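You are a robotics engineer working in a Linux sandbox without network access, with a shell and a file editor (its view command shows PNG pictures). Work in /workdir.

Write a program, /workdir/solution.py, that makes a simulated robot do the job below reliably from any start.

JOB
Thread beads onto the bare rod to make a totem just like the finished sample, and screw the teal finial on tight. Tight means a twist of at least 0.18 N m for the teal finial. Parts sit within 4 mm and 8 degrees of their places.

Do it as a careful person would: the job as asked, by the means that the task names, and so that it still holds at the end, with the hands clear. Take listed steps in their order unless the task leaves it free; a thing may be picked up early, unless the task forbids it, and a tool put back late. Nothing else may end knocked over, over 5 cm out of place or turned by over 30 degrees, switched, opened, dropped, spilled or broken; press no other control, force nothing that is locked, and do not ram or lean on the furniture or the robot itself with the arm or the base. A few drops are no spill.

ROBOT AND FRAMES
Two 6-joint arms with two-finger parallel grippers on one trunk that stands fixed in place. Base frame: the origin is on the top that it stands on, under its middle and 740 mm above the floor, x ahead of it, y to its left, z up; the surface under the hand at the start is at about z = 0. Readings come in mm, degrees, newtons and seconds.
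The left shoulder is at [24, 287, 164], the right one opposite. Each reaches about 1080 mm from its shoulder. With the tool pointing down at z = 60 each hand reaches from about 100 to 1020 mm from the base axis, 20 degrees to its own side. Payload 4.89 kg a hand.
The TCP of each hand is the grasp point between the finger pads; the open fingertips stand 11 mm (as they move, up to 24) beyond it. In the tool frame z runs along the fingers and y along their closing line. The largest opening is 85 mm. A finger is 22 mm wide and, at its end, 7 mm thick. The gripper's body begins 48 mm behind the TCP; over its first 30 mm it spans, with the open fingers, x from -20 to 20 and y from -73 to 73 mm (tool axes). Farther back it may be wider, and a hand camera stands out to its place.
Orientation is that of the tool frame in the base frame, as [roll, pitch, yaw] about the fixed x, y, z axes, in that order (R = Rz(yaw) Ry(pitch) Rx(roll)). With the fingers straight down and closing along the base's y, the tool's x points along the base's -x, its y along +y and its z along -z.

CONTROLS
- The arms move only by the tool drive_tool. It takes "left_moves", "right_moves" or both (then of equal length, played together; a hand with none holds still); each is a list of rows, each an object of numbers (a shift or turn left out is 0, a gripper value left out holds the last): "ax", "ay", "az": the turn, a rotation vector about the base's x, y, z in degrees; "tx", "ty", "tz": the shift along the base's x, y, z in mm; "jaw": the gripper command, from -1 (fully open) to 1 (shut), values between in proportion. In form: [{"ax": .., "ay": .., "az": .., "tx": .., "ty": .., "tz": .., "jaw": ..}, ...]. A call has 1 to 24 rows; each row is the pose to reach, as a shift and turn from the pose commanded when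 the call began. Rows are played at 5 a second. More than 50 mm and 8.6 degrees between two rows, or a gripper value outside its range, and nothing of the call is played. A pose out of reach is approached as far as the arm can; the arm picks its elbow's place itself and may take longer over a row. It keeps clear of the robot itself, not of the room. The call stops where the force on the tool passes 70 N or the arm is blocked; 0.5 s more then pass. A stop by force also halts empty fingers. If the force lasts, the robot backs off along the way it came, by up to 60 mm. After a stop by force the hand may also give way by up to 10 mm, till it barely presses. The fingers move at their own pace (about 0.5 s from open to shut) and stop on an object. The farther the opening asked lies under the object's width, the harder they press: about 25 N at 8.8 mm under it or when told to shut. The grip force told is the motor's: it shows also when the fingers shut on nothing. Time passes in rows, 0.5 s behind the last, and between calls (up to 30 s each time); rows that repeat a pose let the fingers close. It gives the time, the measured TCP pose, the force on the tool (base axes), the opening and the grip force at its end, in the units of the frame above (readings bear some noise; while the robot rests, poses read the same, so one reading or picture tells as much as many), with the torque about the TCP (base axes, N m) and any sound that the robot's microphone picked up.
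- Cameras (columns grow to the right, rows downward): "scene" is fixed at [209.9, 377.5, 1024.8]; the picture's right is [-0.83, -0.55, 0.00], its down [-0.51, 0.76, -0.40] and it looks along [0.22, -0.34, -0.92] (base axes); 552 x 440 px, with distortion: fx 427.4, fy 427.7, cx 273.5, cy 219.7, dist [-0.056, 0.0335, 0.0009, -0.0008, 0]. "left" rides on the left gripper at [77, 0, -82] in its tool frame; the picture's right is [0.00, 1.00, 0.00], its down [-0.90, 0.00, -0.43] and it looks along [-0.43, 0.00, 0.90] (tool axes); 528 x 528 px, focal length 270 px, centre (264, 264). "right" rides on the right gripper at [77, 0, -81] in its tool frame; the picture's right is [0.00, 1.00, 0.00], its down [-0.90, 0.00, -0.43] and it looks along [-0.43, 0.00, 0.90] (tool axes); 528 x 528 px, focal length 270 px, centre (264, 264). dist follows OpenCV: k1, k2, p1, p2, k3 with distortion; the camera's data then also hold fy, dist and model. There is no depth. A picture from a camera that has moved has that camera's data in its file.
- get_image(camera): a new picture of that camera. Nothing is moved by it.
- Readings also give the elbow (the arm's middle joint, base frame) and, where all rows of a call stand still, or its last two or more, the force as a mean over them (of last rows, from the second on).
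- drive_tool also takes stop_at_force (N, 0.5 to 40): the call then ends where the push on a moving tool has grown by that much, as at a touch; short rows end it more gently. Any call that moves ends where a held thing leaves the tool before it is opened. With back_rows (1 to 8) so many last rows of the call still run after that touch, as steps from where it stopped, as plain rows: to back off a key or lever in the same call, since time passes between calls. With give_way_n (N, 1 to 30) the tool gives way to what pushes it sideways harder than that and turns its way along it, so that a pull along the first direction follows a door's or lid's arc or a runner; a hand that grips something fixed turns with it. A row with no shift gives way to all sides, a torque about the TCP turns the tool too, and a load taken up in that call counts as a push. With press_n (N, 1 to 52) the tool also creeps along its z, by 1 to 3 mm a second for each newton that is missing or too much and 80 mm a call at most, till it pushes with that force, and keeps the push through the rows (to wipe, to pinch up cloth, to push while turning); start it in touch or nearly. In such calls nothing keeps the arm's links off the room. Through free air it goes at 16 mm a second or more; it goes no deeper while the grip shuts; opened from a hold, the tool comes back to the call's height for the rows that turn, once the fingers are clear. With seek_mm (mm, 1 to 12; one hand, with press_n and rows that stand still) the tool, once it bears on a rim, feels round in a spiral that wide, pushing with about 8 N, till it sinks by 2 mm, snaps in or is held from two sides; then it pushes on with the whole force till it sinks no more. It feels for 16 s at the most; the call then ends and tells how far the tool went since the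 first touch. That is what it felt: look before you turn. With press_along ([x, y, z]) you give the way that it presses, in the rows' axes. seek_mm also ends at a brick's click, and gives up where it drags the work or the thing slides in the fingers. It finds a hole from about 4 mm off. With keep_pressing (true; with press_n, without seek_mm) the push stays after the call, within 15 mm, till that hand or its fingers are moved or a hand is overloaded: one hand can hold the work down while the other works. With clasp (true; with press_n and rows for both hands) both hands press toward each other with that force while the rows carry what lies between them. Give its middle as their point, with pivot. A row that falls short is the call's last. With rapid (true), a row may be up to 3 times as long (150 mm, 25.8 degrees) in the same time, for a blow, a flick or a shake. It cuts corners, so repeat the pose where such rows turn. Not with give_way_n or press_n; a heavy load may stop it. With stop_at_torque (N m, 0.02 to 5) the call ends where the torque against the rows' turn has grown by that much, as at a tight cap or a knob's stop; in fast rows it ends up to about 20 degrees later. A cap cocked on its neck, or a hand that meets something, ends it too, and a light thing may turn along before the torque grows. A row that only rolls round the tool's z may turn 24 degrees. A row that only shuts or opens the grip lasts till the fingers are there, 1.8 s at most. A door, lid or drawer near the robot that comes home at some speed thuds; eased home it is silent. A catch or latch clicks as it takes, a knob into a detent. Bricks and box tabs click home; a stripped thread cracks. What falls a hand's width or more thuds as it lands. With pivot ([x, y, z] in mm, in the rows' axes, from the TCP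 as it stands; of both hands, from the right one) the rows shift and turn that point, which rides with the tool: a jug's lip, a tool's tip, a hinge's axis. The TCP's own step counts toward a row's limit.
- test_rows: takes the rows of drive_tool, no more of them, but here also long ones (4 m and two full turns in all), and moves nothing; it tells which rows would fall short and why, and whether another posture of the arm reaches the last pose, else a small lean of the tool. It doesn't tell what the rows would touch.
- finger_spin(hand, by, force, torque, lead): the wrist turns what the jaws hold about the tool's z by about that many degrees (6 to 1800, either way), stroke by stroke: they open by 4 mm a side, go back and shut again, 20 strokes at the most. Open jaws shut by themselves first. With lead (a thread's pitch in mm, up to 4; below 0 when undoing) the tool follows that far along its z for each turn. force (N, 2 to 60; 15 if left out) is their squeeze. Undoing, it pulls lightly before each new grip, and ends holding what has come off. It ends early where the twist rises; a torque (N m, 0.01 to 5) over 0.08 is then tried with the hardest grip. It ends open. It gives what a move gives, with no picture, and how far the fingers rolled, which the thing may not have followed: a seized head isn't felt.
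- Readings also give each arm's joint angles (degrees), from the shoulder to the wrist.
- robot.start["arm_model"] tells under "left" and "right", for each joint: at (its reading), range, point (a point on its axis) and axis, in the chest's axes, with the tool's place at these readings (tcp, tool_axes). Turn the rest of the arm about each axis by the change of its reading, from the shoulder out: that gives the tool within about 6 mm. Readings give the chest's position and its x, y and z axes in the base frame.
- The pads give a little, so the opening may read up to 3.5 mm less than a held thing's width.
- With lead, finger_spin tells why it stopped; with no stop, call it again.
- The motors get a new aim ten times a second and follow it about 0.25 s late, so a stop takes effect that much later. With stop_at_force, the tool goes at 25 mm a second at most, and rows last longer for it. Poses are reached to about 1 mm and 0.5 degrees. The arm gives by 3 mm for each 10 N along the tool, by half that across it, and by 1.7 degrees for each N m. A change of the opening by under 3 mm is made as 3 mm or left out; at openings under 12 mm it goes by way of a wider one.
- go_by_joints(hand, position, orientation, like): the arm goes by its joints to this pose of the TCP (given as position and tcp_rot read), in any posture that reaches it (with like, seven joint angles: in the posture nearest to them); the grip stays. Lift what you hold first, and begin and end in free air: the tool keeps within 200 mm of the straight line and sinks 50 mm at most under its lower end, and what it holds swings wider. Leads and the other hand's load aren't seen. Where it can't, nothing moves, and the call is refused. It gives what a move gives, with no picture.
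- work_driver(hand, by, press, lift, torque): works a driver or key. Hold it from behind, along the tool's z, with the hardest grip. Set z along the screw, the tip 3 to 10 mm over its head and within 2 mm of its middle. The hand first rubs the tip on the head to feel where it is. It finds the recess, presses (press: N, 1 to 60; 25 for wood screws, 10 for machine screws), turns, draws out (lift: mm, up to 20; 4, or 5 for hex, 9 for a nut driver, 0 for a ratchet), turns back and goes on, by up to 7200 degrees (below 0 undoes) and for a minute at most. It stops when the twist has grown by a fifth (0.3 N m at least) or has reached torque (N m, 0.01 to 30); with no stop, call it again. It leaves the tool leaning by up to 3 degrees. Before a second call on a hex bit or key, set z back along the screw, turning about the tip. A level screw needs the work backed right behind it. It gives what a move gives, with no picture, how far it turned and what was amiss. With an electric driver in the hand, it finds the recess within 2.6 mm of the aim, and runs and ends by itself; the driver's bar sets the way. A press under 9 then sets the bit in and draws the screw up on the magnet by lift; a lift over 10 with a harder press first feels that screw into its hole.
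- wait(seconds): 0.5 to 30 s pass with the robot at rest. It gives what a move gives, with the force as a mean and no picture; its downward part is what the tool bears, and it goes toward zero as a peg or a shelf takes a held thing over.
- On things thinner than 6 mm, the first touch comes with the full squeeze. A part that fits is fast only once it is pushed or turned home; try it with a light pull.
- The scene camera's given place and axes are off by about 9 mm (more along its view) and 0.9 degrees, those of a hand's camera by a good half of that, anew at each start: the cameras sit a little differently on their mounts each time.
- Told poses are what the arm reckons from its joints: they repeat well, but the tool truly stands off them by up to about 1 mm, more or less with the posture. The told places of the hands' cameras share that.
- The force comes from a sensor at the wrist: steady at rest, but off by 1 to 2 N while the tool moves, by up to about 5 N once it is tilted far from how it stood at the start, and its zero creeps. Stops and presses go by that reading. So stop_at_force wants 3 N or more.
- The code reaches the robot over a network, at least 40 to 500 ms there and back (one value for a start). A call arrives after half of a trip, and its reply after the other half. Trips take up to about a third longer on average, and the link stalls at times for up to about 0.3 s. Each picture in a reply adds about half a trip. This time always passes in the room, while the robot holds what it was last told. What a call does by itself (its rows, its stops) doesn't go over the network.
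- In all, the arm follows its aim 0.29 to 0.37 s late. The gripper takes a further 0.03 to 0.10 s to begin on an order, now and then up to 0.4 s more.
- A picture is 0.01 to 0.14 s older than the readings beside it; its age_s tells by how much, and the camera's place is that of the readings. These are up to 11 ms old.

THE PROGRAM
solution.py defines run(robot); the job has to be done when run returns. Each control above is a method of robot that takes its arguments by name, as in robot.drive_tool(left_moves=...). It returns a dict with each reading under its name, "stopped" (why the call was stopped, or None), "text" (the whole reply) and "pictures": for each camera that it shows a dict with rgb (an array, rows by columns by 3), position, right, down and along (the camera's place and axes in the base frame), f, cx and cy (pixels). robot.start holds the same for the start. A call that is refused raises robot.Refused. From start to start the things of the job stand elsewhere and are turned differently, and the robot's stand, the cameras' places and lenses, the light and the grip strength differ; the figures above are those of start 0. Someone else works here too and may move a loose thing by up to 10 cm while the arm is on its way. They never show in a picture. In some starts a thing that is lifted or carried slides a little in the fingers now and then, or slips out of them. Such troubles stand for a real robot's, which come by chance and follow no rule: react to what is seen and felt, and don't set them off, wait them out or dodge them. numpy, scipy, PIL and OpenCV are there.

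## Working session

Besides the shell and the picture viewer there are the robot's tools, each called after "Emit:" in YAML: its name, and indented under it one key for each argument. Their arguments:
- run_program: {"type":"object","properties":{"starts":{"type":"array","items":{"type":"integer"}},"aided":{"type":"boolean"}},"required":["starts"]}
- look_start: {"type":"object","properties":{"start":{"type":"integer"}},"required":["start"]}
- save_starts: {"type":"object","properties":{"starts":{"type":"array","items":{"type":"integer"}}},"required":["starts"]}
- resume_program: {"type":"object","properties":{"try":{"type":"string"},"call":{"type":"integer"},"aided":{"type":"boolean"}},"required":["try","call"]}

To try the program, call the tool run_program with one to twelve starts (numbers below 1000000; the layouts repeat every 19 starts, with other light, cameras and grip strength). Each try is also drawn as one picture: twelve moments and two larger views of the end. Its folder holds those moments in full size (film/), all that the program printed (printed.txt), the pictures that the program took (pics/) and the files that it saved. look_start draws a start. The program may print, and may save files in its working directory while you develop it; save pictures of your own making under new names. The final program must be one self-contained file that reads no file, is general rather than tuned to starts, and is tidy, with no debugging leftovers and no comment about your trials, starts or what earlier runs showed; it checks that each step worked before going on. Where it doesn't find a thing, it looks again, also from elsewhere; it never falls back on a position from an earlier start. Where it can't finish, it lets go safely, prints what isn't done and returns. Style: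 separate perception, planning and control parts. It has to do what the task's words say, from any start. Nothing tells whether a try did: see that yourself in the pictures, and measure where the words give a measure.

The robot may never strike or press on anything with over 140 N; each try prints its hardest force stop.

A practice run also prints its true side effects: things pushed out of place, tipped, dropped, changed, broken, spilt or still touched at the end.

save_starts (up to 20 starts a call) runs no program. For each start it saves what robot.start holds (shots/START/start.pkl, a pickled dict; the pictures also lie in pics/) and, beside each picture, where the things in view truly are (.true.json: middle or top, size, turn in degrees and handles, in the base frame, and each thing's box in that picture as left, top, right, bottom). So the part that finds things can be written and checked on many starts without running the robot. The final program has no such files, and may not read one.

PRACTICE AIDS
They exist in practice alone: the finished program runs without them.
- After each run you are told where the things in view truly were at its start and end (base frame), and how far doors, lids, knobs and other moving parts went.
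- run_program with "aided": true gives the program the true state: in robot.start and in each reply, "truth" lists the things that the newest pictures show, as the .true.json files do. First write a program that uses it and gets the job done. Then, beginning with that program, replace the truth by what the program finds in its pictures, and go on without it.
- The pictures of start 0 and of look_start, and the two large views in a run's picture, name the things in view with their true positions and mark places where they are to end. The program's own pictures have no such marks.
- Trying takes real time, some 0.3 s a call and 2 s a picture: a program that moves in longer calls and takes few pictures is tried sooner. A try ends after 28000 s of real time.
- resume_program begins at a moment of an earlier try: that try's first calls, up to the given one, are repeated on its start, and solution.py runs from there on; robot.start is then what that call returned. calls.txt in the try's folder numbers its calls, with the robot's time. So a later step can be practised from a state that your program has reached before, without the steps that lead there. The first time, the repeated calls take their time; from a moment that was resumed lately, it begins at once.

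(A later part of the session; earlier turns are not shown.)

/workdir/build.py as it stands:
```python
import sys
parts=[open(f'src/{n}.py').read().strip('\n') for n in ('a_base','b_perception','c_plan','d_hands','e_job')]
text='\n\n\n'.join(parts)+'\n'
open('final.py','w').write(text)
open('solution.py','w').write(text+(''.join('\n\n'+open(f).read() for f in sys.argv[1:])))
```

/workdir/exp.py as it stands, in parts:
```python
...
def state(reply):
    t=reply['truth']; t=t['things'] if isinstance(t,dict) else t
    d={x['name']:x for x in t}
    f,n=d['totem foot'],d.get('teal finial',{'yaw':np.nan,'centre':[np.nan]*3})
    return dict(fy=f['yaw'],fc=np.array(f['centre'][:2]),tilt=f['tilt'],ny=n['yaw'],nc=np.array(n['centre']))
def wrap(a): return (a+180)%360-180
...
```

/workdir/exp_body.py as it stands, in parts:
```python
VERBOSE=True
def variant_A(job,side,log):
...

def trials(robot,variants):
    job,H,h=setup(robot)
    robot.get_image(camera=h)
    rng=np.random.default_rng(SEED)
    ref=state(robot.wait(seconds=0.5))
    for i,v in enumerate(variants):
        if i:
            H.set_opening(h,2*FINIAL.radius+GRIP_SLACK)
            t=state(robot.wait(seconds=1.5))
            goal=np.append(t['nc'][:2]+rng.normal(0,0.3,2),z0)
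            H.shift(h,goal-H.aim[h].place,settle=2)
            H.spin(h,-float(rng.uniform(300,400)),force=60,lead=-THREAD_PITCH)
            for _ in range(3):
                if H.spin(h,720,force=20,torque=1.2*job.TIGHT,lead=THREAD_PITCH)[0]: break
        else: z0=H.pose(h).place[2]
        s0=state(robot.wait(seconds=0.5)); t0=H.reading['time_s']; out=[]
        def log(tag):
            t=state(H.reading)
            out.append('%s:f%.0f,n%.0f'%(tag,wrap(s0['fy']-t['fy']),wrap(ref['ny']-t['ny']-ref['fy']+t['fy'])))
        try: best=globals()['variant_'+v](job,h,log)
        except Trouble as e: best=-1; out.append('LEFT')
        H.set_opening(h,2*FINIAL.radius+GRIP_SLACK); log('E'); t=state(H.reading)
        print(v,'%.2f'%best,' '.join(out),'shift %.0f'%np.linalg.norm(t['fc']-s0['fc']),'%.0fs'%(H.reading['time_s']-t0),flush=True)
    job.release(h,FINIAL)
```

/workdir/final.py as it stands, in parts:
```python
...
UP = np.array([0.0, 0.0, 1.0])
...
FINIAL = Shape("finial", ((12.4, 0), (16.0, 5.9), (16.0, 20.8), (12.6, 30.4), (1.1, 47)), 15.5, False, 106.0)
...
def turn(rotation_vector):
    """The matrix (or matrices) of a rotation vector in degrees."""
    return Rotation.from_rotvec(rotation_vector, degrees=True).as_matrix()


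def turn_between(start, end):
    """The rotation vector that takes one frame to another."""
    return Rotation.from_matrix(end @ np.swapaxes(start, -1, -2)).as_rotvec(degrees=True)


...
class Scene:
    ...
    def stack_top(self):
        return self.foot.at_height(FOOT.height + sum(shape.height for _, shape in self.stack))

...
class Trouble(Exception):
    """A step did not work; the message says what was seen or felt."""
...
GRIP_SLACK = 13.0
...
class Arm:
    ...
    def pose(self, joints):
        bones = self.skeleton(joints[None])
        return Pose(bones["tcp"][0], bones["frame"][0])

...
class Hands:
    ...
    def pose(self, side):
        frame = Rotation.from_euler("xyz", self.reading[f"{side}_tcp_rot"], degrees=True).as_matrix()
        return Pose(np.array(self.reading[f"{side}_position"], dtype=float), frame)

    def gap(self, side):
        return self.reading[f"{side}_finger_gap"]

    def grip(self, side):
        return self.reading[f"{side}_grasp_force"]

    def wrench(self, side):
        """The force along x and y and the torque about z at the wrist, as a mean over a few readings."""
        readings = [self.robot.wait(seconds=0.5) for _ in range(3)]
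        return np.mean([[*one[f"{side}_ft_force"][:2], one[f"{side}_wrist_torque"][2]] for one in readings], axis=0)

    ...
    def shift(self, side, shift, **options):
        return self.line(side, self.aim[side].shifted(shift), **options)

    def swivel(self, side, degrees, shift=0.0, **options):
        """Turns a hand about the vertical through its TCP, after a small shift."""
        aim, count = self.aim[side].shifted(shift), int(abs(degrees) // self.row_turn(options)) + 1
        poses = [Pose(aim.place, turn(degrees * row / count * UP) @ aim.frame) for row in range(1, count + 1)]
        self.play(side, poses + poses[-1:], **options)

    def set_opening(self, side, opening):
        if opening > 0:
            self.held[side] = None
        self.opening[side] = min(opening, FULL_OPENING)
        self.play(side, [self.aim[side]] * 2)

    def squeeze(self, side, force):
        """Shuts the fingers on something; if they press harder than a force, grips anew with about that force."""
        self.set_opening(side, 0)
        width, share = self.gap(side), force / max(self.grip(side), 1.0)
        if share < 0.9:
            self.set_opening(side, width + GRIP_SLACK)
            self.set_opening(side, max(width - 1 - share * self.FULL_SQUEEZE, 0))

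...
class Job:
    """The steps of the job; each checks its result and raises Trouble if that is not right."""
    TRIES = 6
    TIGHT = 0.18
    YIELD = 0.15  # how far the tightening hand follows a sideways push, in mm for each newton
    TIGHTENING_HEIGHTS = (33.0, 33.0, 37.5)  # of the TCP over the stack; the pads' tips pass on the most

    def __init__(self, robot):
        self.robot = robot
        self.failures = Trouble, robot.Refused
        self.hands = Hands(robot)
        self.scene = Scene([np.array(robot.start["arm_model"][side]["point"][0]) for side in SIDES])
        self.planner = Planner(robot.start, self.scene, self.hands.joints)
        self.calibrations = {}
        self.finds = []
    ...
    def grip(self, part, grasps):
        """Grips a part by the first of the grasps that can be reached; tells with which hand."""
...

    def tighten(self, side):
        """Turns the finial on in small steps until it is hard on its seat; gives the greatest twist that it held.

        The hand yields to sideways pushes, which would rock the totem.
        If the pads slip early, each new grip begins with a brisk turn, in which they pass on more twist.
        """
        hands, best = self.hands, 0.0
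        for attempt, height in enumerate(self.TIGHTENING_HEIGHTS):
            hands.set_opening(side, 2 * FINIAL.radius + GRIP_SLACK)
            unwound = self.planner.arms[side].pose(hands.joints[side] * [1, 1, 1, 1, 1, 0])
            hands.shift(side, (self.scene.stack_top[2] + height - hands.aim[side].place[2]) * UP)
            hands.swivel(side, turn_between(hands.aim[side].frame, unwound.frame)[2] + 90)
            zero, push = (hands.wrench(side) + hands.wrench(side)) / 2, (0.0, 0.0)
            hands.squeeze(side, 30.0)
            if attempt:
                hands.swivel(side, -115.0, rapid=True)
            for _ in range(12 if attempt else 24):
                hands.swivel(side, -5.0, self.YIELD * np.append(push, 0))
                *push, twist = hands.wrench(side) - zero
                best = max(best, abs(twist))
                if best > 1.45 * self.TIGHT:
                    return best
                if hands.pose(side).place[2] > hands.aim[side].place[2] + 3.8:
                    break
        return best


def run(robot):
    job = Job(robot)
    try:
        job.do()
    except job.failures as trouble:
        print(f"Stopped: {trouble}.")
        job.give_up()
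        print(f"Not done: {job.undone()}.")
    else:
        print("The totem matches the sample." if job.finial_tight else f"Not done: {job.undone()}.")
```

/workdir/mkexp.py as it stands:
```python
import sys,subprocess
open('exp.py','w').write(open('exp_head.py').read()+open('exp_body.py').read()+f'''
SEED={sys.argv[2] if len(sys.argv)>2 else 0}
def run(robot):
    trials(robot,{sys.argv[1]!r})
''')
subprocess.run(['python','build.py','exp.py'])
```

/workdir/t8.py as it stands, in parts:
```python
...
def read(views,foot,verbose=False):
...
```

Emit:
resume_program:
  try: "033_start5022"
  call: 319
  aided: true

```text
start 5022: the program ran to its end; ended at 2048 s after 807 calls; force stops 0; side effects: none; picture: runs/038_start5022/film.png
truly, at the start (base frame, mm): totem foot middle [375.0, 25.0, 155.0], turned -90.0 degrees; blue disc bead middle [507.0, 232.0, 20.0], turned -141.0 degrees; white ring bead middle [476.0, -80.0, 19.0], turned 22.0 degrees; red drum bead middle [248.0, -126.0, 24.0], turned 115.0 degrees; green cone bead middle [249.0, -258.0, 24.0], turned 77.0 degrees; yellow ball bead middle [465.0, 329.0, 26.0], turned -173.0 degrees; white disc bead middle [487.0, 72.0, 20.0], turned 140.0 degrees; black ring bead middle [475.0, 150.0, 19.0], turned -90.0 degrees; green drum bead middle [520.0, -167.0, 24.0], turned -133.0 degrees; orange cone bead middle [392.0, 243.0, 24.0], turned 89.0 degrees; blue ball bead middle [191.0, -151.0, 14.0], turned 102.0 degrees; yellow disc bead middle [364.0, 163.0, 20.0], turned 123.0 degrees; red ring bead middle [385.0, -375.0, 7.0], turned -2.0 degrees; teal finial middle [383.0, -75.0, 26.0], turned -98.0 degrees; bead board middle [375.0, 25.0, 6.0], turned -90.0 degrees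; finished sample totem middle [646.0, -143.0, 177.0], turned -81.0 degrees
truly, at the end (base frame, mm): totem foot middle [363.0, -1.0, 155.0], turned 159.0 degrees; blue disc bead middle [362.0, 0.0, 51.0], turned 76.0 degrees; white ring bead middle [362.0, 1.0, 66.0], turned -142.0 degrees; red drum bead middle [363.0, 0.0, 85.0], turned -73.0 degrees; green cone bead middle [363.0, 0.0, 109.0], turned 146.0 degrees; yellow ball bead middle [362.0, 1.0, 135.0], turned 23.0 degrees; white disc bead middle [363.0, -1.0, 156.0], turned 3.0 degrees; black ring bead middle [363.0, 0.0, 170.0], turned 123.0 degrees; green drum bead middle [362.0, 1.0, 189.0], turned 150.0 degrees; orange cone bead middle [362.0, 0.0, 213.0], turned -56.0 degrees; yellow disc bead middle [363.0, 1.0, 261.0], turned -18.0 degrees; red ring bead middle [362.0, 0.0, 275.0], turned 46.0 degrees; teal finial middle [363.0, -1.0, 306.0], turned 46.0 degrees; bead board middle [374.0, 25.0, 6.0], turned -90.0 degrees; blue drum bead middle [274.0, -190.0, 24.0], turned -90.0 degrees; green ball bead middle [274.0, 240.0, 26.0], turned -90.0 degrees
  11.] foot [362.   9.] -132.0 tilt 5 gap 0.0 T [0.01, -0.16, -0.01]
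  tw 0.09 F tool [-5.   0.3  2. ] fin in tool [ 21. -20.  11.] foot [362.   9.] -133.0 tilt 4 gap 0.0 T [-0.08, -0.1, 0.02]
  tw 0.09 F tool [-6.4 -0.7  1.5] fin in tool [ 20. -21.  11.] foot [362.   9.] -134.0 tilt 4 gap 0.0 T [0.02, -0.11, 0.01]
  tw 0.08 F tool [-6.4  0.3  2.4] fin in tool [ 19. -22.  11.] foot [362.   9.] -136.0 tilt 4 gap 0.0 T [0.02, -0.08, 0.01]
  tw 0.09 F tool [-6.3  0.7  1.9] fin in tool [ 19. -23.  11.] foot [363.   9.] -137.0 tilt 4 gap 0.0 T [-0.04, -0.1, 0.01]
  tw 0.08 F tool [-6.8  0.9  1.5] fin in tool [ 17. -23.  11.] foot [363.   9.] -137.0 tilt 4 gap 0.0 T [0.02, -0.05, 0.01]
  tw 0.08 F tool [-6.9  1.5  1.7] fin in tool [ 17. -24.  11.] foot [363.   9.] -138.0 tilt 3 gap 0.0 T [-0.07, -0.08, 0.0]
  tw 0.09 F tool [-6.8  1.9  2.3] fin in tool [ 15. -25.  12.] foot [363.   9.] -138.0 tilt 3 gap 0.0 T [-0.05, -0.08, 0.01]
A 0.26 G:f0,n0 G:f1,n85 R:f19,n90 G:f28,n90 R:f29,n90 E:f48,n90 shift 27 269s
A 0.27 G:f3,n90 E:f24,n90 shift 17 41s
  tw 0.09 F tool [ 0.1 -0.3  1.1] fin in tool [ 0. -0. 10.] foot [378.   3.] -173.0 tilt 0 gap 32.8 T [-0.07, -0.08, 0.19]
  tw 0.15 F tool [-0.4 -0.2  1.4] fin in tool [ 0. -0. 10.] foot [378.   3.] -173.0 tilt 0 gap 32.5 T [-0.16, 0.02, 0.19]
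  tw 0.12 F tool [-0.  -0.4  1.4] fin in tool [ 0. -0. 10.] foot [378.   3.] -173.0 tilt 0 gap 32.8 T [-0.07, -0.07, 0.21]
  tw 0.25 F tool [ 0.1 -0.3  1.3] fin in tool [ 0. -0. 10.] foot [378.   3.] -173.0 tilt 0 gap 32.8 T [-0.07, -0.07, 0.34]
  tw 0.31 F tool [-0.  -0.3  1.4] fin in tool [ 0. -0. 10.] foot [378.   3.] -173.0 tilt 0 gap 32.5 T [-0.12, -0.08, 0.36]
A 0.31 G:f0,n12 G:f1,n82 R:f1,n95 E:f1,n95 shift 0 162s
  tw 0.30 F tool [-0.9 -4.9  1.1] fin in tool [ 6.  0. 10.] foot [370.   0.] 171.0 tilt 0 gap 32.5 T [-0.3, -0.13, 0.36]
A 0.30 G:f0,n21 G:f2,n81 R:f15,n93 E:f16,n93 shift 9 149s
  tw 0.22 F tool [ 0.9 -3.7  0.9] fin in tool [ 5. -0. 11.] foot [364.  -2.] 162.0 tilt 0 gap 32.8 T [-0.2, 0.0, 0.27]
  tw 0.28 F tool [ 2.2 -2.5  0.5] fin in tool [ 5. -0. 10.] foot [363.  -1.] 161.0 tilt 0 gap 32.8 T [-0.05, -0.03, 0.28]
A 0.28 G:f0,n11 G:f1,n87 R:f8,n91 E:f10,n92 shift 6 152s
  tw 0.19 F tool [ 0.1 -0.4  1.5] fin in tool [ 0. -0. 10.] foot [363.  -1.] 159.0 tilt 0 gap 32.8 T [-0.09, -0.01, 0.29]
  tw 0.27 F tool [ 0.1 -0.9  1.5] fin in tool [ 0. -1. 10.] foot [363.  -1.] 159.0 tilt 0 gap 32.8 T [-0.07, 0.0, 0.33]
A 0.27 G:f0,n10 G:f2,n87 R:f2,n89 E:f2,n89 shift 0 152s
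```

```bash
cd /workdir && for d in runs/03[1-3]_start*; do n=$(grep finger_spin $d/calls.txt | tail -1 | cut -d' ' -f1); k=$(awk -v n=$n '$1>n && /wait/' $d/calls.txt | wc -l); echo "$(basename $d) lastspin $n spins $(grep -c finger_spin $d/calls.txt) waits $k $(grep -o 'twist of [0-9.]*' $d/printed.txt)"; done; ls runs | head -120 | tr '\n' ' '
```

```text
031_start102 lastspin 350 spins 4 waits 60 twist of 0.49
031_start108 lastspin 312 spins 4 waits 57 twist of 0.47
031_start110 lastspin 410 spins 3 waits 66 twist of 0.35
031_start112 lastspin 314 spins 4 waits 72 twist of 0.35
031_start113 lastspin 275 spins 4 waits 57 twist of 0.46
031_start114 lastspin 266 spins 3 waits 90 twist of 0.35
031_start115 lastspin 326 spins 4 waits 63 twist of 0.38
031_start116 lastspin 314 spins 4 waits 129 twist of 0.30
031_start117 lastspin 277 spins 4 waits 60 twist of 0.44
031_start118 lastspin 262 spins 4 waits 96 twist of 0.34
032_start119 lastspin 262 spins 4 waits 63 twist of 0.40
032_start120 lastspin 279 spins 4 waits 60 twist of 0.33
032_start121 lastspin 319 spins 4 waits 57 twist of 0.49
032_start122 lastspin 328 spins 4 waits 90 twist of 0.32
032_start123 lastspin 288 spins 4 waits 63 twist of 0.42
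032_start124 lastspin 294 spins 4 waits 93 twist of 0.29
032_start125 lastspin 280 spins 4 waits 66 twist of 0.38
032_start126 lastspin 292 spins 4 waits 129 twist of 0.30
032_start127 lastspin 277 spins 4 waits 60 twist of 0.44
032_start128 lastspin 283 spins 4 waits 66 twist of 0.36
032_start129 lastspin 358 spins 4 waits 57 twist of 0.49
032_start130 lastspin 319 spins 4 waits 57 twist of 0.36
033_start5016 lastspin 300 spins 4 waits 66 twist of 0.31
033_start5017 lastspin 277 spins 4 waits 63 twist of 0.68
033_start5018 lastspin 274 spins 4 waits 57 twist of 0.41
033_start5019 lastspin 280 spins 4 waits 63 twist of 0.36
033_start5020 lastspin 293 spins 3 waits 63 twist of 0.29
033_start5021 lastspin 301 spins 4 waits 60 twist of 0.38
033_start5022 lastspin 319 spins 4 waits 105 twist of 0.26
033_start5023 lastspin 279 spins 4 waits 93 twist of 0.32
033_start5024 lastspin 335 spins 4 waits 75 twist of 0.47
002_start0 003_start0 004_start0 005_start12 005_start4 006_start12 006_start4 007_start23 007_start31 008_start23 009_start23 010_start23 011_start19 011_start21 011_start22 011_start26 011_start27 011_start29 011_start30 011_start37 012_start19 012_start26 013_start19 013_start23 014_start23 015_start21 015_start26 015_start27 015_start29 016_start39 016_start41 016_start43 016_start47 016_start49 016_start52 016_start56 017_start41 018_start41 019_start41 020_start56 021_start56 022_start41 023_start42 023_start43 023_start44 023_start47 023_start50 023_start51 023_start53 023_start54 023_start55 024_start47 025_start47 026_start42 026_start54 027_start100 027_start101 027_start102 027_start103 027_start104 027_start105 027_start106 027_start107 027_start108 027_start109 027_start110 027_start111 029_start104 030_start104 031_start102 031_start108 031_start110 031_start112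 031_start113 031_start114 031_start115 031_start116 031_start117 031_start118 032_start119 032_start120 032_start121 032_start122 032_start123 032_start124 032_start125 032_start126 032_start127 032_start128 032_start129 032_start130 033_start5016 033_start5017 033_start5018 033_start5019 033_start5020 033_start5021 033_start5022 033_start5023 033_start5024 034_start5022 035_start5022 036_start5022 037_start5022 038_start5022 
```

```bash
cd /workdir && for s in 031_start102 031_start114 031_start116 031_start118 032_start122 032_start124 032_start126 032_start129; do echo "== $s"; grep -v "^ *$" runs/$s/printed.txt | tail -8 | cut -c1-700 | grep -i -B3 "took a twist" | cut -c1-600; done
```

```text
== 031_start102
Trouble: a bead sticks on the rod.
Trouble: the left hand fell short: it did not reach the pose.
.19 0.18 0.17 0.19 0.50 The finial took a twist of 0.49 N m.
== 031_start114
7 -0.02 -0.03 0.22 0.32 The finial took a twist of 0.35 N m.
== 031_start116
Trouble: the fingers shut to 0 mm at the green drum.
.11 0.04 0.02 0.02 0.32 The finial took a twist of 0.30 N m.
== 031_start118
.00 0.14 0.15 0.19 0.34 The finial took a twist of 0.34 N m.
== 032_start122
Trouble: the fingers shut to 0 mm at the green drum.
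1 0.01 0.01 0.26>4 0.33 The finial took a twist of 0.32 N m.
== 032_start124
.01 0.01 0.14 0.24 0.30 The finial took a twist of 0.29 N m.
== 032_start126
Trouble: the red drum is not where it was seen.
7 0.18 -0.00 -0.01 0.29 The finial took a twist of 0.30 N m.
== 032_start129
Trouble: the fingers shut to 0 mm at the blue disc.
Trouble: the red ring has left the right hand.
.19 0.18 0.17 0.18 0.48 The finial took a twist of 0.49 N m.
```

```bash
cd /workdir && python - <<'E'
s=open('exp_body.py').read()
s=s.replace("VERBOSE=True","VERBOSE=False")
s=s.replace("def trials(",'''def variant_B(job,side,log,burst=(23.0,5.0)*6):
    hands, best = job.hands, 0.0
    for attempt, height in enumerate(job.TIGHTENING_HEIGHTS):
        hands.set_opening(side, 2 * FINIAL.radius + GRIP_SLACK)
        unwound = job.planner.arms[side].pose(hands.joints[side] * [1, 1, 1, 1, 1, 0])
        hands.shift(side, (job.scene.stack_top[2] + height - hands.aim[side].place[2]) * UP)
        hands.swivel(side, turn_between(hands.aim[side].frame, unwound.frame)[2] + 90)
        zero = (hands.wrench(side) + hands.wrench(side)) / 2
        hands.squeeze(side, 30.0)
        log('G'); top=0; extra=0
        *push, twist = hands.wrench(side) - zero
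        for step in burst if attempt else (5.0,)*24:
            for _ in range(4):
                if np.hypot(*push) < 2.0: break
                hands.swivel(side, 0.0, job.YIELD * np.append(push, 0)); extra+=1
                *push, twist = hands.wrench(side) - zero
            hands.swivel(side, -step, job.YIELD * np.append(push, 0), rapid=True)
            *push, twist = hands.wrench(side) - zero
            top=max(top,np.hypot(*push))
            if attempt: log('%.2f/%.0f'%(twist,np.hypot(*push)),True)
            best = max(best, abs(twist))
            if best > 1.45 * job.TIGHT:
                log('F%.0f x%d'%(top,extra),True)
                return best
            if hands.pose(side).place[2] > hands.aim[side].place[2] + 3.8:
                log('UP',True)
                break
        log('F%.0f x%d'%(top,extra),True)
    return best

def trials(''')
s=s.replace("""        def log(tag):
            t=state(H.reading)
""","""        def log(tag,short=False):
            t=state(H.reading)
            if short: return out.append(tag+'@%.0f'%wrap(ref['ny']-t['ny']-ref['fy']+t['fy']))
""")
open('exp_body.py','w').write(s)
E
python mkexp.py BBBBBBBBBB
```

```text
(no output)
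```

Emit:
resume_program:
  try: "033_start5022"
  call: 319
  aided: true

```text
start 5022: the program ran to its end; ended at 3089 s after 1407 calls; force stops 0; side effects: none; picture: runs/039_start5022/film.png
truly, at the start (base frame, mm): totem foot middle [375.0, 25.0, 155.0], turned -90.0 degrees; blue disc bead middle [507.0, 232.0, 20.0], turned -141.0 degrees; white ring bead middle [476.0, -80.0, 19.0], turned 22.0 degrees; red drum bead middle [248.0, -126.0, 24.0], turned 115.0 degrees; green cone bead middle [249.0, -258.0, 24.0], turned 77.0 degrees; yellow ball bead middle [465.0, 329.0, 26.0], turned -173.0 degrees; white disc bead middle [487.0, 72.0, 20.0], turned 140.0 degrees; black ring bead middle [475.0, 150.0, 19.0], turned -90.0 degrees; green drum bead middle [520.0, -167.0, 24.0], turned -133.0 degrees; orange cone bead middle [392.0, 243.0, 24.0], turned 89.0 degrees; blue ball bead middle [191.0, -151.0, 14.0], turned 102.0 degrees; yellow disc bead middle [364.0, 163.0, 20.0], turned 123.0 degrees; red ring bead middle [385.0, -375.0, 7.0], turned -2.0 degrees; teal finial middle [383.0, -75.0, 26.0], turned -98.0 degrees; bead board middle [375.0, 25.0, 6.0], turned -90.0 degrees; finished sample totem middle [646.0, -143.0, 177.0], turned -81.0 degrees
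truly, at the end (base frame, mm): totem foot middle [376.0, 25.0, 155.0], turned -103.0 degrees; blue disc bead middle [375.0, 25.0, 51.0], turned 173.0 degrees; white ring bead middle [374.0, 24.0, 66.0], turned -46.0 degrees; green cone bead middle [375.0, 26.0, 109.0], turned -124.0 degrees; yellow ball bead middle [375.0, 25.0, 135.0], turned 110.0 degrees; white disc bead middle [376.0, 25.0, 156.0], turned 88.0 degrees; black ring bead middle [375.0, 25.0, 170.0], turned -152.0 degrees; green drum bead middle [375.0, 24.0, 189.0], turned -126.0 degrees; orange cone bead middle [375.0, 24.0, 213.0], turned 28.0 degrees; yellow disc bead middle [374.0, 25.0, 261.0], turned 62.0 degrees; red ring bead middle [374.0, 25.0, 275.0], turned 126.0 degrees; teal finial middle [376.0, 25.0, 306.0], turned 139.0 degrees; bead board middle [375.0, 25.0, 6.0], turned -90.0 degrees; green ball bead middle [275.0, 240.0, 26.0], turned -90.0 degrees; blue drum bead middle [275.0, -190.0, 24.0], turned -90.0 degrees; finished sample totem middle [646.0, -143.0, 177.0], turned -81.0 degrees
B 0.26 G:f0,n0 F3 x2@85 G:f1,n85 0.26/1@91 F1 x2@91 E:f1,n91 shift 0 169s
B 0.30 G:f0,n10 F3 x3@84 G:f2,n84 0.30/1@91 F1 x0@91 E:f2,n91 shift 0 162s
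B 0.26 G:f0,n8 F4 x4@88 G:f1,n88 0.26/1@90 F1 x0@90 E:f1,n90 shift 0 169s
B 0.34 G:f0,n12 F1 x0@86 G:f1,n86 0.25/0@91 0.34/0@91 F0 x1@91 E:f1,n91 shift 0 159s
B 0.31 G:f0,n7 F3 x3@86 G:f2,n86 0.19/3@94 0.31/0@94 F3 x3@94 E:f2,n94 shift 0 181s
B 0.33 G:f0,n7 F3 x1@83 G:f1,n84 0.26/1@90 0.33/1@90 F1 x0@90 E:f1,n90 shift 0 158s
B 0.28 G:f0,n6 F3 x5@86 G:f2,n85 0.28/3@89 F3 x2@89 E:f2,n89 shift 0 180s
B 0.27 G:f0,n7 F3 x2@85 E:f1,n85 shift 1 124s
B 0.29 G:f0,n8 F3 x11@90 E:f1,n90 shift 1 160s
B 0.34 G:f0,n22 F1 x0@94 E:f1,n94 shift 1 115s
```

```bash
cd /workdir && cat ed.py && python - <<'E'
from ed import *
s=open(J).read()
a=s.index('    def tighten(self, side):'); b=s.index('\n\ndef run(robot):')
new='''    def tighten(self, side):
        """Turns the finial on in small steps until it is hard on its seat; gives the greatest twist that it held.

        If the pads slip early, later grips alternate with short brisk steps, in which the pads pass on more twist.
        """
        hands, best = self.hands, 0.0
        for height, steps in self.TIGHTENING:
            hands.set_opening(side, 2 * FINIAL.radius + GRIP_SLACK)
            unwound = self.planner.arms[side].pose(hands.joints[side] * [1, 1, 1, 1, 1, 0])
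            hands.shift(side, (self.scene.stack_top[2] + height - hands.aim[side].place[2]) * UP)
            hands.swivel(side, turn_between(hands.aim[side].frame, unwound.frame)[2] + 90)
            zero = (hands.wrench(side) + hands.wrench(side)) / 2
            hands.squeeze(side, 30.0)
            push = (hands.wrench(side) - zero) * [1, 1, 0]
            for step in steps:
                push, twist = self.twist_on(side, step, push, zero)
                best = max(best, twist)
                if best > 1.45 * self.TIGHT:
                    return best
                if hands.pose(side).place[2] > hands.aim[side].place[2] + 3.8:
                    break
        return best

    def twist_on(self, side, degrees, push, zero):
        """Yields to a sideways push, which would rock the totem, then turns; gives the new push and the twist."""
        hands = self.hands
        for _ in range(4):
            if np.linalg.norm(push) > 2.0:
                hands.swivel(side, 0.0, self.YIELD * push)
                push = (hands.wrench(side) - zero) * [1, 1, 0]
        hands.swivel(side, -degrees, self.YIELD * push, rapid=True)
        felt = hands.wrench(side) - zero
        if hands.gap(side) < FINIAL.radius:
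            raise Trouble(f"the finial has left the {side} hand")
        return felt * [1, 1, 0], abs(felt[2])
'''
s=s[:a]+new+s[b:]
s=s.replace('''    TIGHTENING_HEIGHTS = (33.0, 33.0, 37.5)  # of the TCP over the stack; the pads' tips pass on the most
''','''    # For each grip on the seated finial: the height of the TCP over the stack, and the steps of the turn.
    TIGHTENING = ((33.0, (5.0,) * 24), (33.0, (23.0, 5.0) * 6), (37.5, (23.0, 5.0) * 6))
''')
open(J,'w').write(s)

s=open('exp_body.py').read()
s=s[s.index('def trials('):]
s='''def variant_C(job,side,log):
    J=type(job); H=type(job.hands)
    t0,q0=J.twist_on,H.squeeze; st={'n':0,'top':0}
    def twist_on(s,side,deg,push,zero):
        r=t0(s,side,deg,push,zero); st['top']=max(st['top'],np.linalg.norm(r[0]))
        if st['n']>1: log('%.2f'%r[1],True)
        return r
    def squeeze(s,side,f):
        q0(s,side,f); st['n']+=1; log('G%.0f'%s.grip(side))
    J.twist_on,H.squeeze=twist_on,squeeze
    try: return job.tighten(side)
    finally:
        J.twist_on,H.squeeze=t0,q0; log('F%.0f'%st['top'],True)

'''+s
open('exp_body.py','w').write(s)
E
python mkexp.py CCCCC
```

```text
A,B,C,D,J=['src/%s.py'%n for n in ('a_base','b_perception','c_plan','d_hands','e_job')]
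def sub(f,a,b):
    s=open(f).read(); assert s.count(a)==1,(f,a,s.count(a)); open(f,'w').write(s.replace(a,b))
```

Emit:
resume_program:
  try: "027_start104"
  call: 289
  aided: true

```text
start 104: the program ran to its end; ended at 2035 s after 718 calls; force stops 0; side effects: none; picture: runs/040_start104/film.png
truly, at the start (base frame, mm): totem foot middle [375.0, 75.0, 155.0], turned -90.0 degrees; blue disc bead middle [505.0, 185.0, 20.0], turned -168.0 degrees; white ring bead middle [503.0, 97.0, 19.0], turned -61.0 degrees; red drum bead middle [182.0, 84.0, 12.0], turned 15.0 degrees; green cone bead middle [188.0, -141.0, 12.0], turned -42.0 degrees; yellow ball bead middle [506.0, 367.0, 26.0], turned -157.0 degrees; white disc bead middle [421.0, 196.0, 20.0], turned -9.0 degrees; black ring bead middle [515.0, 18.0, 19.0], turned -66.0 degrees; green drum bead middle [472.0, -71.0, 24.0], turned -174.0 degrees; orange cone bead middle [343.0, 294.0, 24.0], turned -171.0 degrees; blue ball bead middle [308.0, -78.0, 26.0], turned 86.0 degrees; yellow disc bead middle [340.0, 189.0, 20.0], turned 77.0 degrees; red ring bead middle [497.0, -252.0, 19.0], turned 101.0 degrees; teal finial middle [389.0, -126.0, 26.0], turned -178.0 degrees; finished sample totem middle [643.0, -78.0, 177.0], turned -75.0 degrees; bead board middle [375.0, 75.0, 6.0], turned -90.0 degrees
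truly, at the end (base frame, mm): totem foot middle [374.0, 77.0, 155.0], turned -99.0 degrees; blue disc bead middle [375.0, 77.0, 51.0], turned -179.0 degrees; white ring bead middle [375.0, 76.0, 66.0], turned -73.0 degrees; green cone bead middle [374.0, 78.0, 109.0], turned -93.0 degrees; yellow ball bead middle [375.0, 77.0, 135.0], turned 138.0 degrees; white disc bead middle [375.0, 76.0, 156.0], turned -46.0 degrees; black ring bead middle [375.0, 76.0, 170.0], turned -142.0 degrees; orange cone bead middle [375.0, 76.0, 213.0], turned 171.0 degrees; yellow disc bead middle [375.0, 76.0, 261.0], turned 36.0 degrees; red ring bead middle [375.0, 77.0, 275.0], turned 118.0 degrees; teal finial middle [374.0, 77.0, 306.0], turned -154.0 degrees; bead board middle [375.0, 75.0, 6.0], turned -90.0 degrees; green ball bead middle [275.0, 290.0, 26.0], turned -90.0 degrees; blue drum bead middle [275.0, -140.0, 24.0], turned -90.0 degrees; finished sample totem middle [643.0, -78.0, 177.0], turned -75.0 degrees
C 0.29 G25:f0,n0 G25:f1,n86 0.12@86 0.09@86 0.09@85 0.07@85 0.29@85 F3@85 E:f2,n85 shift 0 210s
C 0.33 G25:f0,n14 F1@84 E:f1,n83 shift 0 102s
C 0.32 G25:f0,n12 G25:f2,n91 0.32@91 F4@91 E:f3,n91 shift 2 275s
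C 0.27 G24:f0,n6 F4@90 E:f2,n90 shift 0 203s
C 0.33 G25:f0,n5 F2@83 E:f1,n83 shift 0 150s
```

Emit:
resume_program:
  try: "031_start116"
  call: 314
  aided: true

```text
start 116: the program ran to its end; ended at 2715 s after 1110 calls; force stops 0; side effects: none; picture: runs/041_start116/film.png
truly, at the start (base frame, mm): totem foot middle [375.0, 75.0, 155.0], turned -90.0 degrees; blue disc bead middle [475.0, 290.0, 20.0], turned -90.0 degrees; white ring bead middle [475.0, -50.0, 19.0], turned -90.0 degrees; yellow ball bead middle [384.0, 473.0, 19.0], turned -174.0 degrees; white disc bead middle [496.0, 33.0, 20.0], turned -66.0 degrees; black ring bead middle [390.0, 178.0, 19.0], turned 92.0 degrees; green drum bead middle [469.0, -117.0, 24.0], turned 62.0 degrees; orange cone bead middle [379.0, 276.0, 24.0], turned 8.0 degrees; blue ball bead middle [248.0, 48.0, 26.0], turned -58.0 degrees; yellow disc bead middle [399.0, -62.0, 20.0], turned 77.0 degrees; red ring bead middle [428.0, -253.0, 19.0], turned 162.0 degrees; teal finial middle [329.0, -51.0, 26.0], turned -102.0 degrees; finished sample totem middle [644.0, -21.0, 177.0], turned -103.0 degrees; green ball bead middle [275.0, 290.0, 26.0], turned -90.0 degrees; bead board middle [375.0, 75.0, 6.0], turned -90.0 degrees; orange t-shirt middle [359.0, 621.0, 35.0], its own corners (two of the hem, then the upper outer ends) [[279.0, 626.0, 2.0], [356.0, 645.0, 2.0], [376.0, 521.0, 1.0], [299.0, 693.0, 3.0]], the middle of its top edge [452.0, 569.0, 2.0], 18% lying open
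truly, at the end (base frame, mm): totem foot middle [375.0, 75.0, 155.0], turned -100.0 degrees; blue disc bead middle [375.0, 74.0, 51.0], turned -132.0 degrees; white ring bead middle [376.0, 75.0, 66.0], turned -84.0 degrees; red drum bead middle [376.0, 75.0, 85.0], turned -156.0 degrees; green cone bead middle [376.0, 75.0, 109.0], turned 72.0 degrees; yellow ball bead middle [375.0, 74.0, 134.0], turned -176.0 degrees; white disc bead middle [375.0, 74.0, 156.0], turned -147.0 degrees; black ring bead middle [375.0, 74.0, 170.0], turned 52.0 degrees; green drum bead middle [375.0, 75.0, 189.0], turned 66.0 degrees; orange cone bead middle [375.0, 75.0, 213.0], turned -35.0 degrees; blue ball bead middle [376.0, 75.0, 239.0], turned -102.0 degrees; yellow disc bead middle [375.0, 75.0, 261.0], turned 51.0 degrees; red ring bead middle [376.0, 76.0, 275.0], turned 165.0 degrees; teal finial middle [375.0, 75.0, 306.0], turned 162.0 degrees; bead board middle [375.0, 75.0, 6.0], turned -90.0 degrees; finished sample totem middle [644.0, -21.0, 177.0], turned -103.0 degrees
C 0.31 G21:f0,n0 G21:f1,n53 0.14@63 0.13@64 0.04@64 0.10@64 0.13@77 0.11@77 0.07@78 0.18@78 0.11@78 0.09@78 0.11@78 0.12@78 G20:f2,n78 0.25@78 0.31@78 F4@78 E:f2,n78 shift 0 307s
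C 0.30 G20:f0,n2 G21:f1,n53 0.12@62 0.16@62 0.05@63 0.10@63 0.13@76 0.12@77 0.08@77 0.15@76 0.07@77 0.07@77 0.14@77 0.07@78 G21:f2,n77 0.19@78 0.26@78 0.30@78 F2@78 E:f2,n78 shift 0 302s
C 0.29 G21:f0,n1 G20:f1,n55 0.15@60 0.13@60 0.03@60 0.13@60 0.12@72 0.14@71 0.13@72 0.14@72 0.07@73 0.13@73 0.19@78 0.12@78 G20:f2,n78 0.22@78 0.25@78 0.29@78 F4@78 E:f2,n78 shift 0 340s
C 0.28 G21:f0,n5 G21:f1,n75 0.11@75 0.12@75 0.18@75 0.19@75 0.24@75 0.25@75 0.06@75 0.20@75 0.14@75 0.11@75 0.16@75 0.14@75 G20:f2,n75 0.22@75 0.23@75 0.28@75 F1@75 E:f2,n75 shift 0 281s
C 0.27 G20:f0,n16 G21:f1,n80 0.17@80 0.14@80 0.24@79 0.22@79 0.18@80 0.24@80 0.09@80 0.08@80 0.06@80 0.10@80 0.17@80 0.20@80 G20:f2,n80 0.27@80 F3@80 E:f2,n80 shift 0 281s
```

```bash
cd /workdir && python build.py && cmp final.py solution.py && diff clean_033.py solution.py; python -m py_compile solution.py && awk 'length>120' solution.py | wc -l; grep -c "truth\|TIGHTENING_HEIGHTS" solution.py
```

```text
1442c1442,1443
<     TIGHTENING_HEIGHTS = (33.0, 33.0, 37.5)  # of the TCP over the stack; the pads' tips pass on the most
---
>     # For each grip on the seated finial: the height of the TCP over the stack, and the steps of the turn.
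>     TIGHTENING = ((33.0, (5.0,) * 24), (33.0, (23.0, 5.0) * 6), (37.5, (23.0, 5.0) * 6))
1836,1837c1837
<         The hand yields to sideways pushes, which would rock the totem.
<         If the pads slip early, each new grip begins with a brisk turn, in which they pass on more twist.
---
>         If the pads slip early, later grips alternate with short brisk steps, in which the pads pass on more twist.
1840c1840
<         for attempt, height in enumerate(self.TIGHTENING_HEIGHTS):
---
>         for height, steps in self.TIGHTENING:
1845c1845
<             zero, push = (hands.wrench(side) + hands.wrench(side)) / 2, (0.0, 0.0)
---
>             zero = (hands.wrench(side) + hands.wrench(side)) / 2
1847,1852c1847,1850
<             if attempt:
<                 hands.swivel(side, -115.0, rapid=True)
<             for _ in range(12 if attempt else 24):
<                 hands.swivel(side, -5.0, self.YIELD * np.append(push, 0))
<                 *push, twist = hands.wrench(side) - zero
<                 best = max(best, abs(twist))
---
>             push = (hands.wrench(side) - zero) * [1, 1, 0]
>             for step in steps:
>                 push, twist = self.twist_on(side, step, push, zero)
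>                 best = max(best, twist)
1857a1856,1868
> 
>     def twist_on(self, side, degrees, push, zero):
>         """Yields to a sideways push, which would rock the totem, then turns; gives the new push and the twist."""
>         hands = self.hands
>         for _ in range(4):
>             if np.linalg.norm(push) > 2.0:
>                 hands.swivel(side, 0.0, self.YIELD * push)
>                 push = (hands.wrench(side) - zero) * [1, 1, 0]
>         hands.swivel(side, -degrees, self.YIELD * push, rapid=True)
>         felt = hands.wrench(side) - zero
>         if hands.gap(side) < FINIAL.radius:
>             raise Trouble(f"the finial has left the {side} hand")
>         return felt * [1, 1, 0], abs(felt[2])
0
0
```

Emit:
run_program:
  starts: [5025]

```text
start 5025: the program ran to its end; ended at 977 s after 425 calls; force stops 0; side effects: none; picture: runs/042_start5025/film.png
truly, at the start (base frame, mm): totem foot middle [375.0, 75.0, 155.0], turned -90.0 degrees; blue disc bead middle [505.0, 185.0, 20.0], turned -168.0 degrees; white ring bead middle [503.0, 97.0, 19.0], turned -61.0 degrees; red drum bead middle [182.0, 84.0, 12.0], turned 15.0 degrees; green cone bead middle [188.0, -141.0, 12.0], turned -42.0 degrees; yellow ball bead middle [506.0, 367.0, 26.0], turned -157.0 degrees; white disc bead middle [421.0, 196.0, 20.0], turned -9.0 degrees; black ring bead middle [515.0, 18.0, 19.0], turned -66.0 degrees; green drum bead middle [472.0, -71.0, 24.0], turned -174.0 degrees; orange cone bead middle [343.0, 294.0, 24.0], turned -171.0 degrees; blue ball bead middle [308.0, -78.0, 26.0], turned 86.0 degrees; yellow disc bead middle [340.0, 189.0, 20.0], turned 77.0 degrees; red ring bead middle [497.0, -252.0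, 19.0], turned 101.0 degrees; teal finial middle [389.0, -126.0, 26.0], turned -178.0 degrees; finished sample totem middle [643.0, -78.0, 177.0], turned -75.0 degrees; blue drum bead middle [275.0, -140.0, 24.0], turned -90.0 degrees
truly, at the end (base frame, mm): totem foot middle [375.0, 75.0, 155.0], turned -91.0 degrees; blue disc bead middle [375.0, 75.0, 51.0], turned -170.0 degrees; white ring bead middle [375.0, 75.0, 66.0], turned -63.0 degrees; red drum bead middle [375.0, 75.0, 85.0], turned 22.0 degrees; green cone bead middle [375.0, 76.0, 109.0], turned -75.0 degrees; yellow ball bead middle [375.0, 75.0, 135.0], turned 158.0 degrees; white disc bead middle [375.0, 76.0, 156.0], turned 4.0 degrees; black ring bead middle [375.0, 75.0, 170.0], turned -121.0 degrees; green drum bead middle [374.0, 75.0, 189.0], turned -159.0 degrees; orange cone bead middle [374.0, 75.0, 213.0], turned -166.0 degrees; blue ball bead middle [375.0, 76.0, 239.0], turned 110.0 degrees; yellow disc bead middle [374.0, 75.0, 261.0], turned 62.0 degrees; red ring bead middle [375.0, 76.0, 275.0], turned 145.0 degrees; teal finial middle [375.0, 75.0, 306.0], turned -135.0 degrees
The sample, from the bottom up: blue disc, white ring, red drum, green cone, yellow ball, white disc, black ring, green drum, orange cone, blue ball, yellow disc, red ring, teal finial
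Trouble: the white disc has left the left hand.
The finial took a twist of 0.78 N m.
The totem matches the sample.
```

View /workdir/runs/042_start5025/film.png

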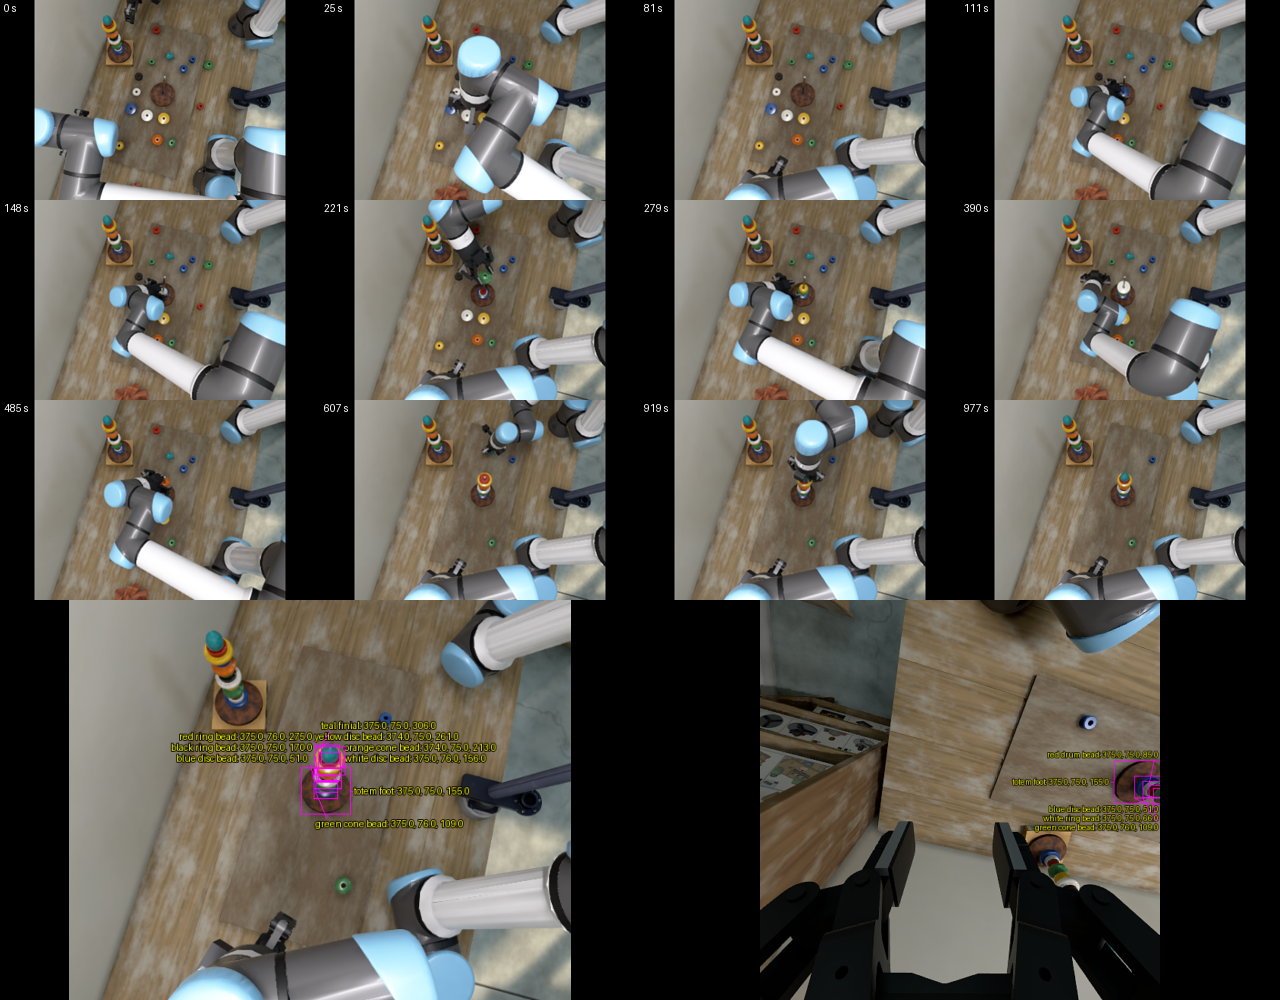

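Emit:
run_program:
  starts: [5026]

```text
start 5026: the program ran to its end; ended at 993 s after 469 calls; force stops 0; side effects: none; picture: runs/043_start5026/film.png
truly, at the start (base frame, mm): totem foot middle [359.0, -174.0, 155.0], turned 177.0 degrees; blue disc bead middle [519.0, 117.0, 20.0], turned -49.0 degrees; white ring bead middle [488.0, -50.0, 19.0], turned -168.0 degrees; red drum bead middle [188.0, -9.0, 12.0], turned -137.0 degrees; green cone bead middle [303.0, -415.0, 24.0], turned 2.0 degrees; yellow ball bead middle [357.0, 270.0, 26.0], turned 12.0 degrees; white disc bead middle [518.0, 21.0, 20.0], turned -23.0 degrees; black ring bead middle [512.0, -127.0, 19.0], turned 106.0 degrees; green drum bead middle [487.0, -251.0, 24.0], turned -134.0 degrees; orange cone bead middle [375.0, 140.0, 24.0], turned -90.0 degrees; blue ball bead middle [197.0, 60.0, 18.0], turned 57.0 degrees; yellow disc bead middle [317.0, 42.0, 20.0], turned 178.0 degrees; red ring bead middle [439.0, -429.0, 19.0], turned -13.0 degrees; teal finial middle [380.0, -266.0, 26.0], turned 63.0 degrees; finished sample totem middle [654.0, -271.0, 177.0], turned -86.0 degrees; green ball bead middle [275.0, 140.0, 26.0], turned -90.0 degrees
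truly, at the end (base frame, mm): totem foot middle [359.0, -174.0, 155.0], turned 176.0 degrees; blue disc bead middle [359.0, -175.0, 51.0], turned -67.0 degrees; white ring bead middle [359.0, -175.0, 66.0], turned 179.0 degrees; red drum bead middle [359.0, -175.0, 85.0], turned -170.0 degrees; green cone bead middle [359.0, -175.0, 109.0], turned 48.0 degrees; yellow ball bead middle [359.0, -175.0, 135.0], turned -12.0 degrees; white disc bead middle [359.0, -175.0, 156.0], turned -47.0 degrees; black ring bead middle [359.0, -175.0, 170.0], turned 96.0 degrees; green drum bead middle [360.0, -175.0, 189.0], turned -138.0 degrees; orange cone bead middle [359.0, -175.0, 213.0], turned -70.0 degrees; blue ball bead middle [359.0, -175.0, 239.0], turned 128.0 degrees; yellow disc bead middle [360.0, -174.0, 261.0], turned 130.0 degrees; red ring bead middle [360.0, -175.0, 275.0], turned 21.0 degrees; teal finial middle [359.0, -174.0, 306.0], turned 177.0 degrees; orange t-shirt middle [359.0, 471.0, 35.0], its own corners (two of the hem, then the upper outer ends) [[279.0, 476.0, 2.0], [356.0, 495.0, 2.0], [376.0, 371.0, 1.0], [299.0, 543.0, 3.0]], the middle of its top edge [452.0, 419.0, 2.0], 18% lying open
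The sample, from the bottom up: blue disc, white ring, red drum, green cone, yellow ball, white disc, black ring, green drum, orange cone, blue ball, yellow disc, red ring, teal finial
Trouble: the fingers shut to 0 mm at the blue disc.
Trouble: the yellow disc has left the left hand.
The finial took a twist of 0.39 N m.
The totem matches the sample.
```

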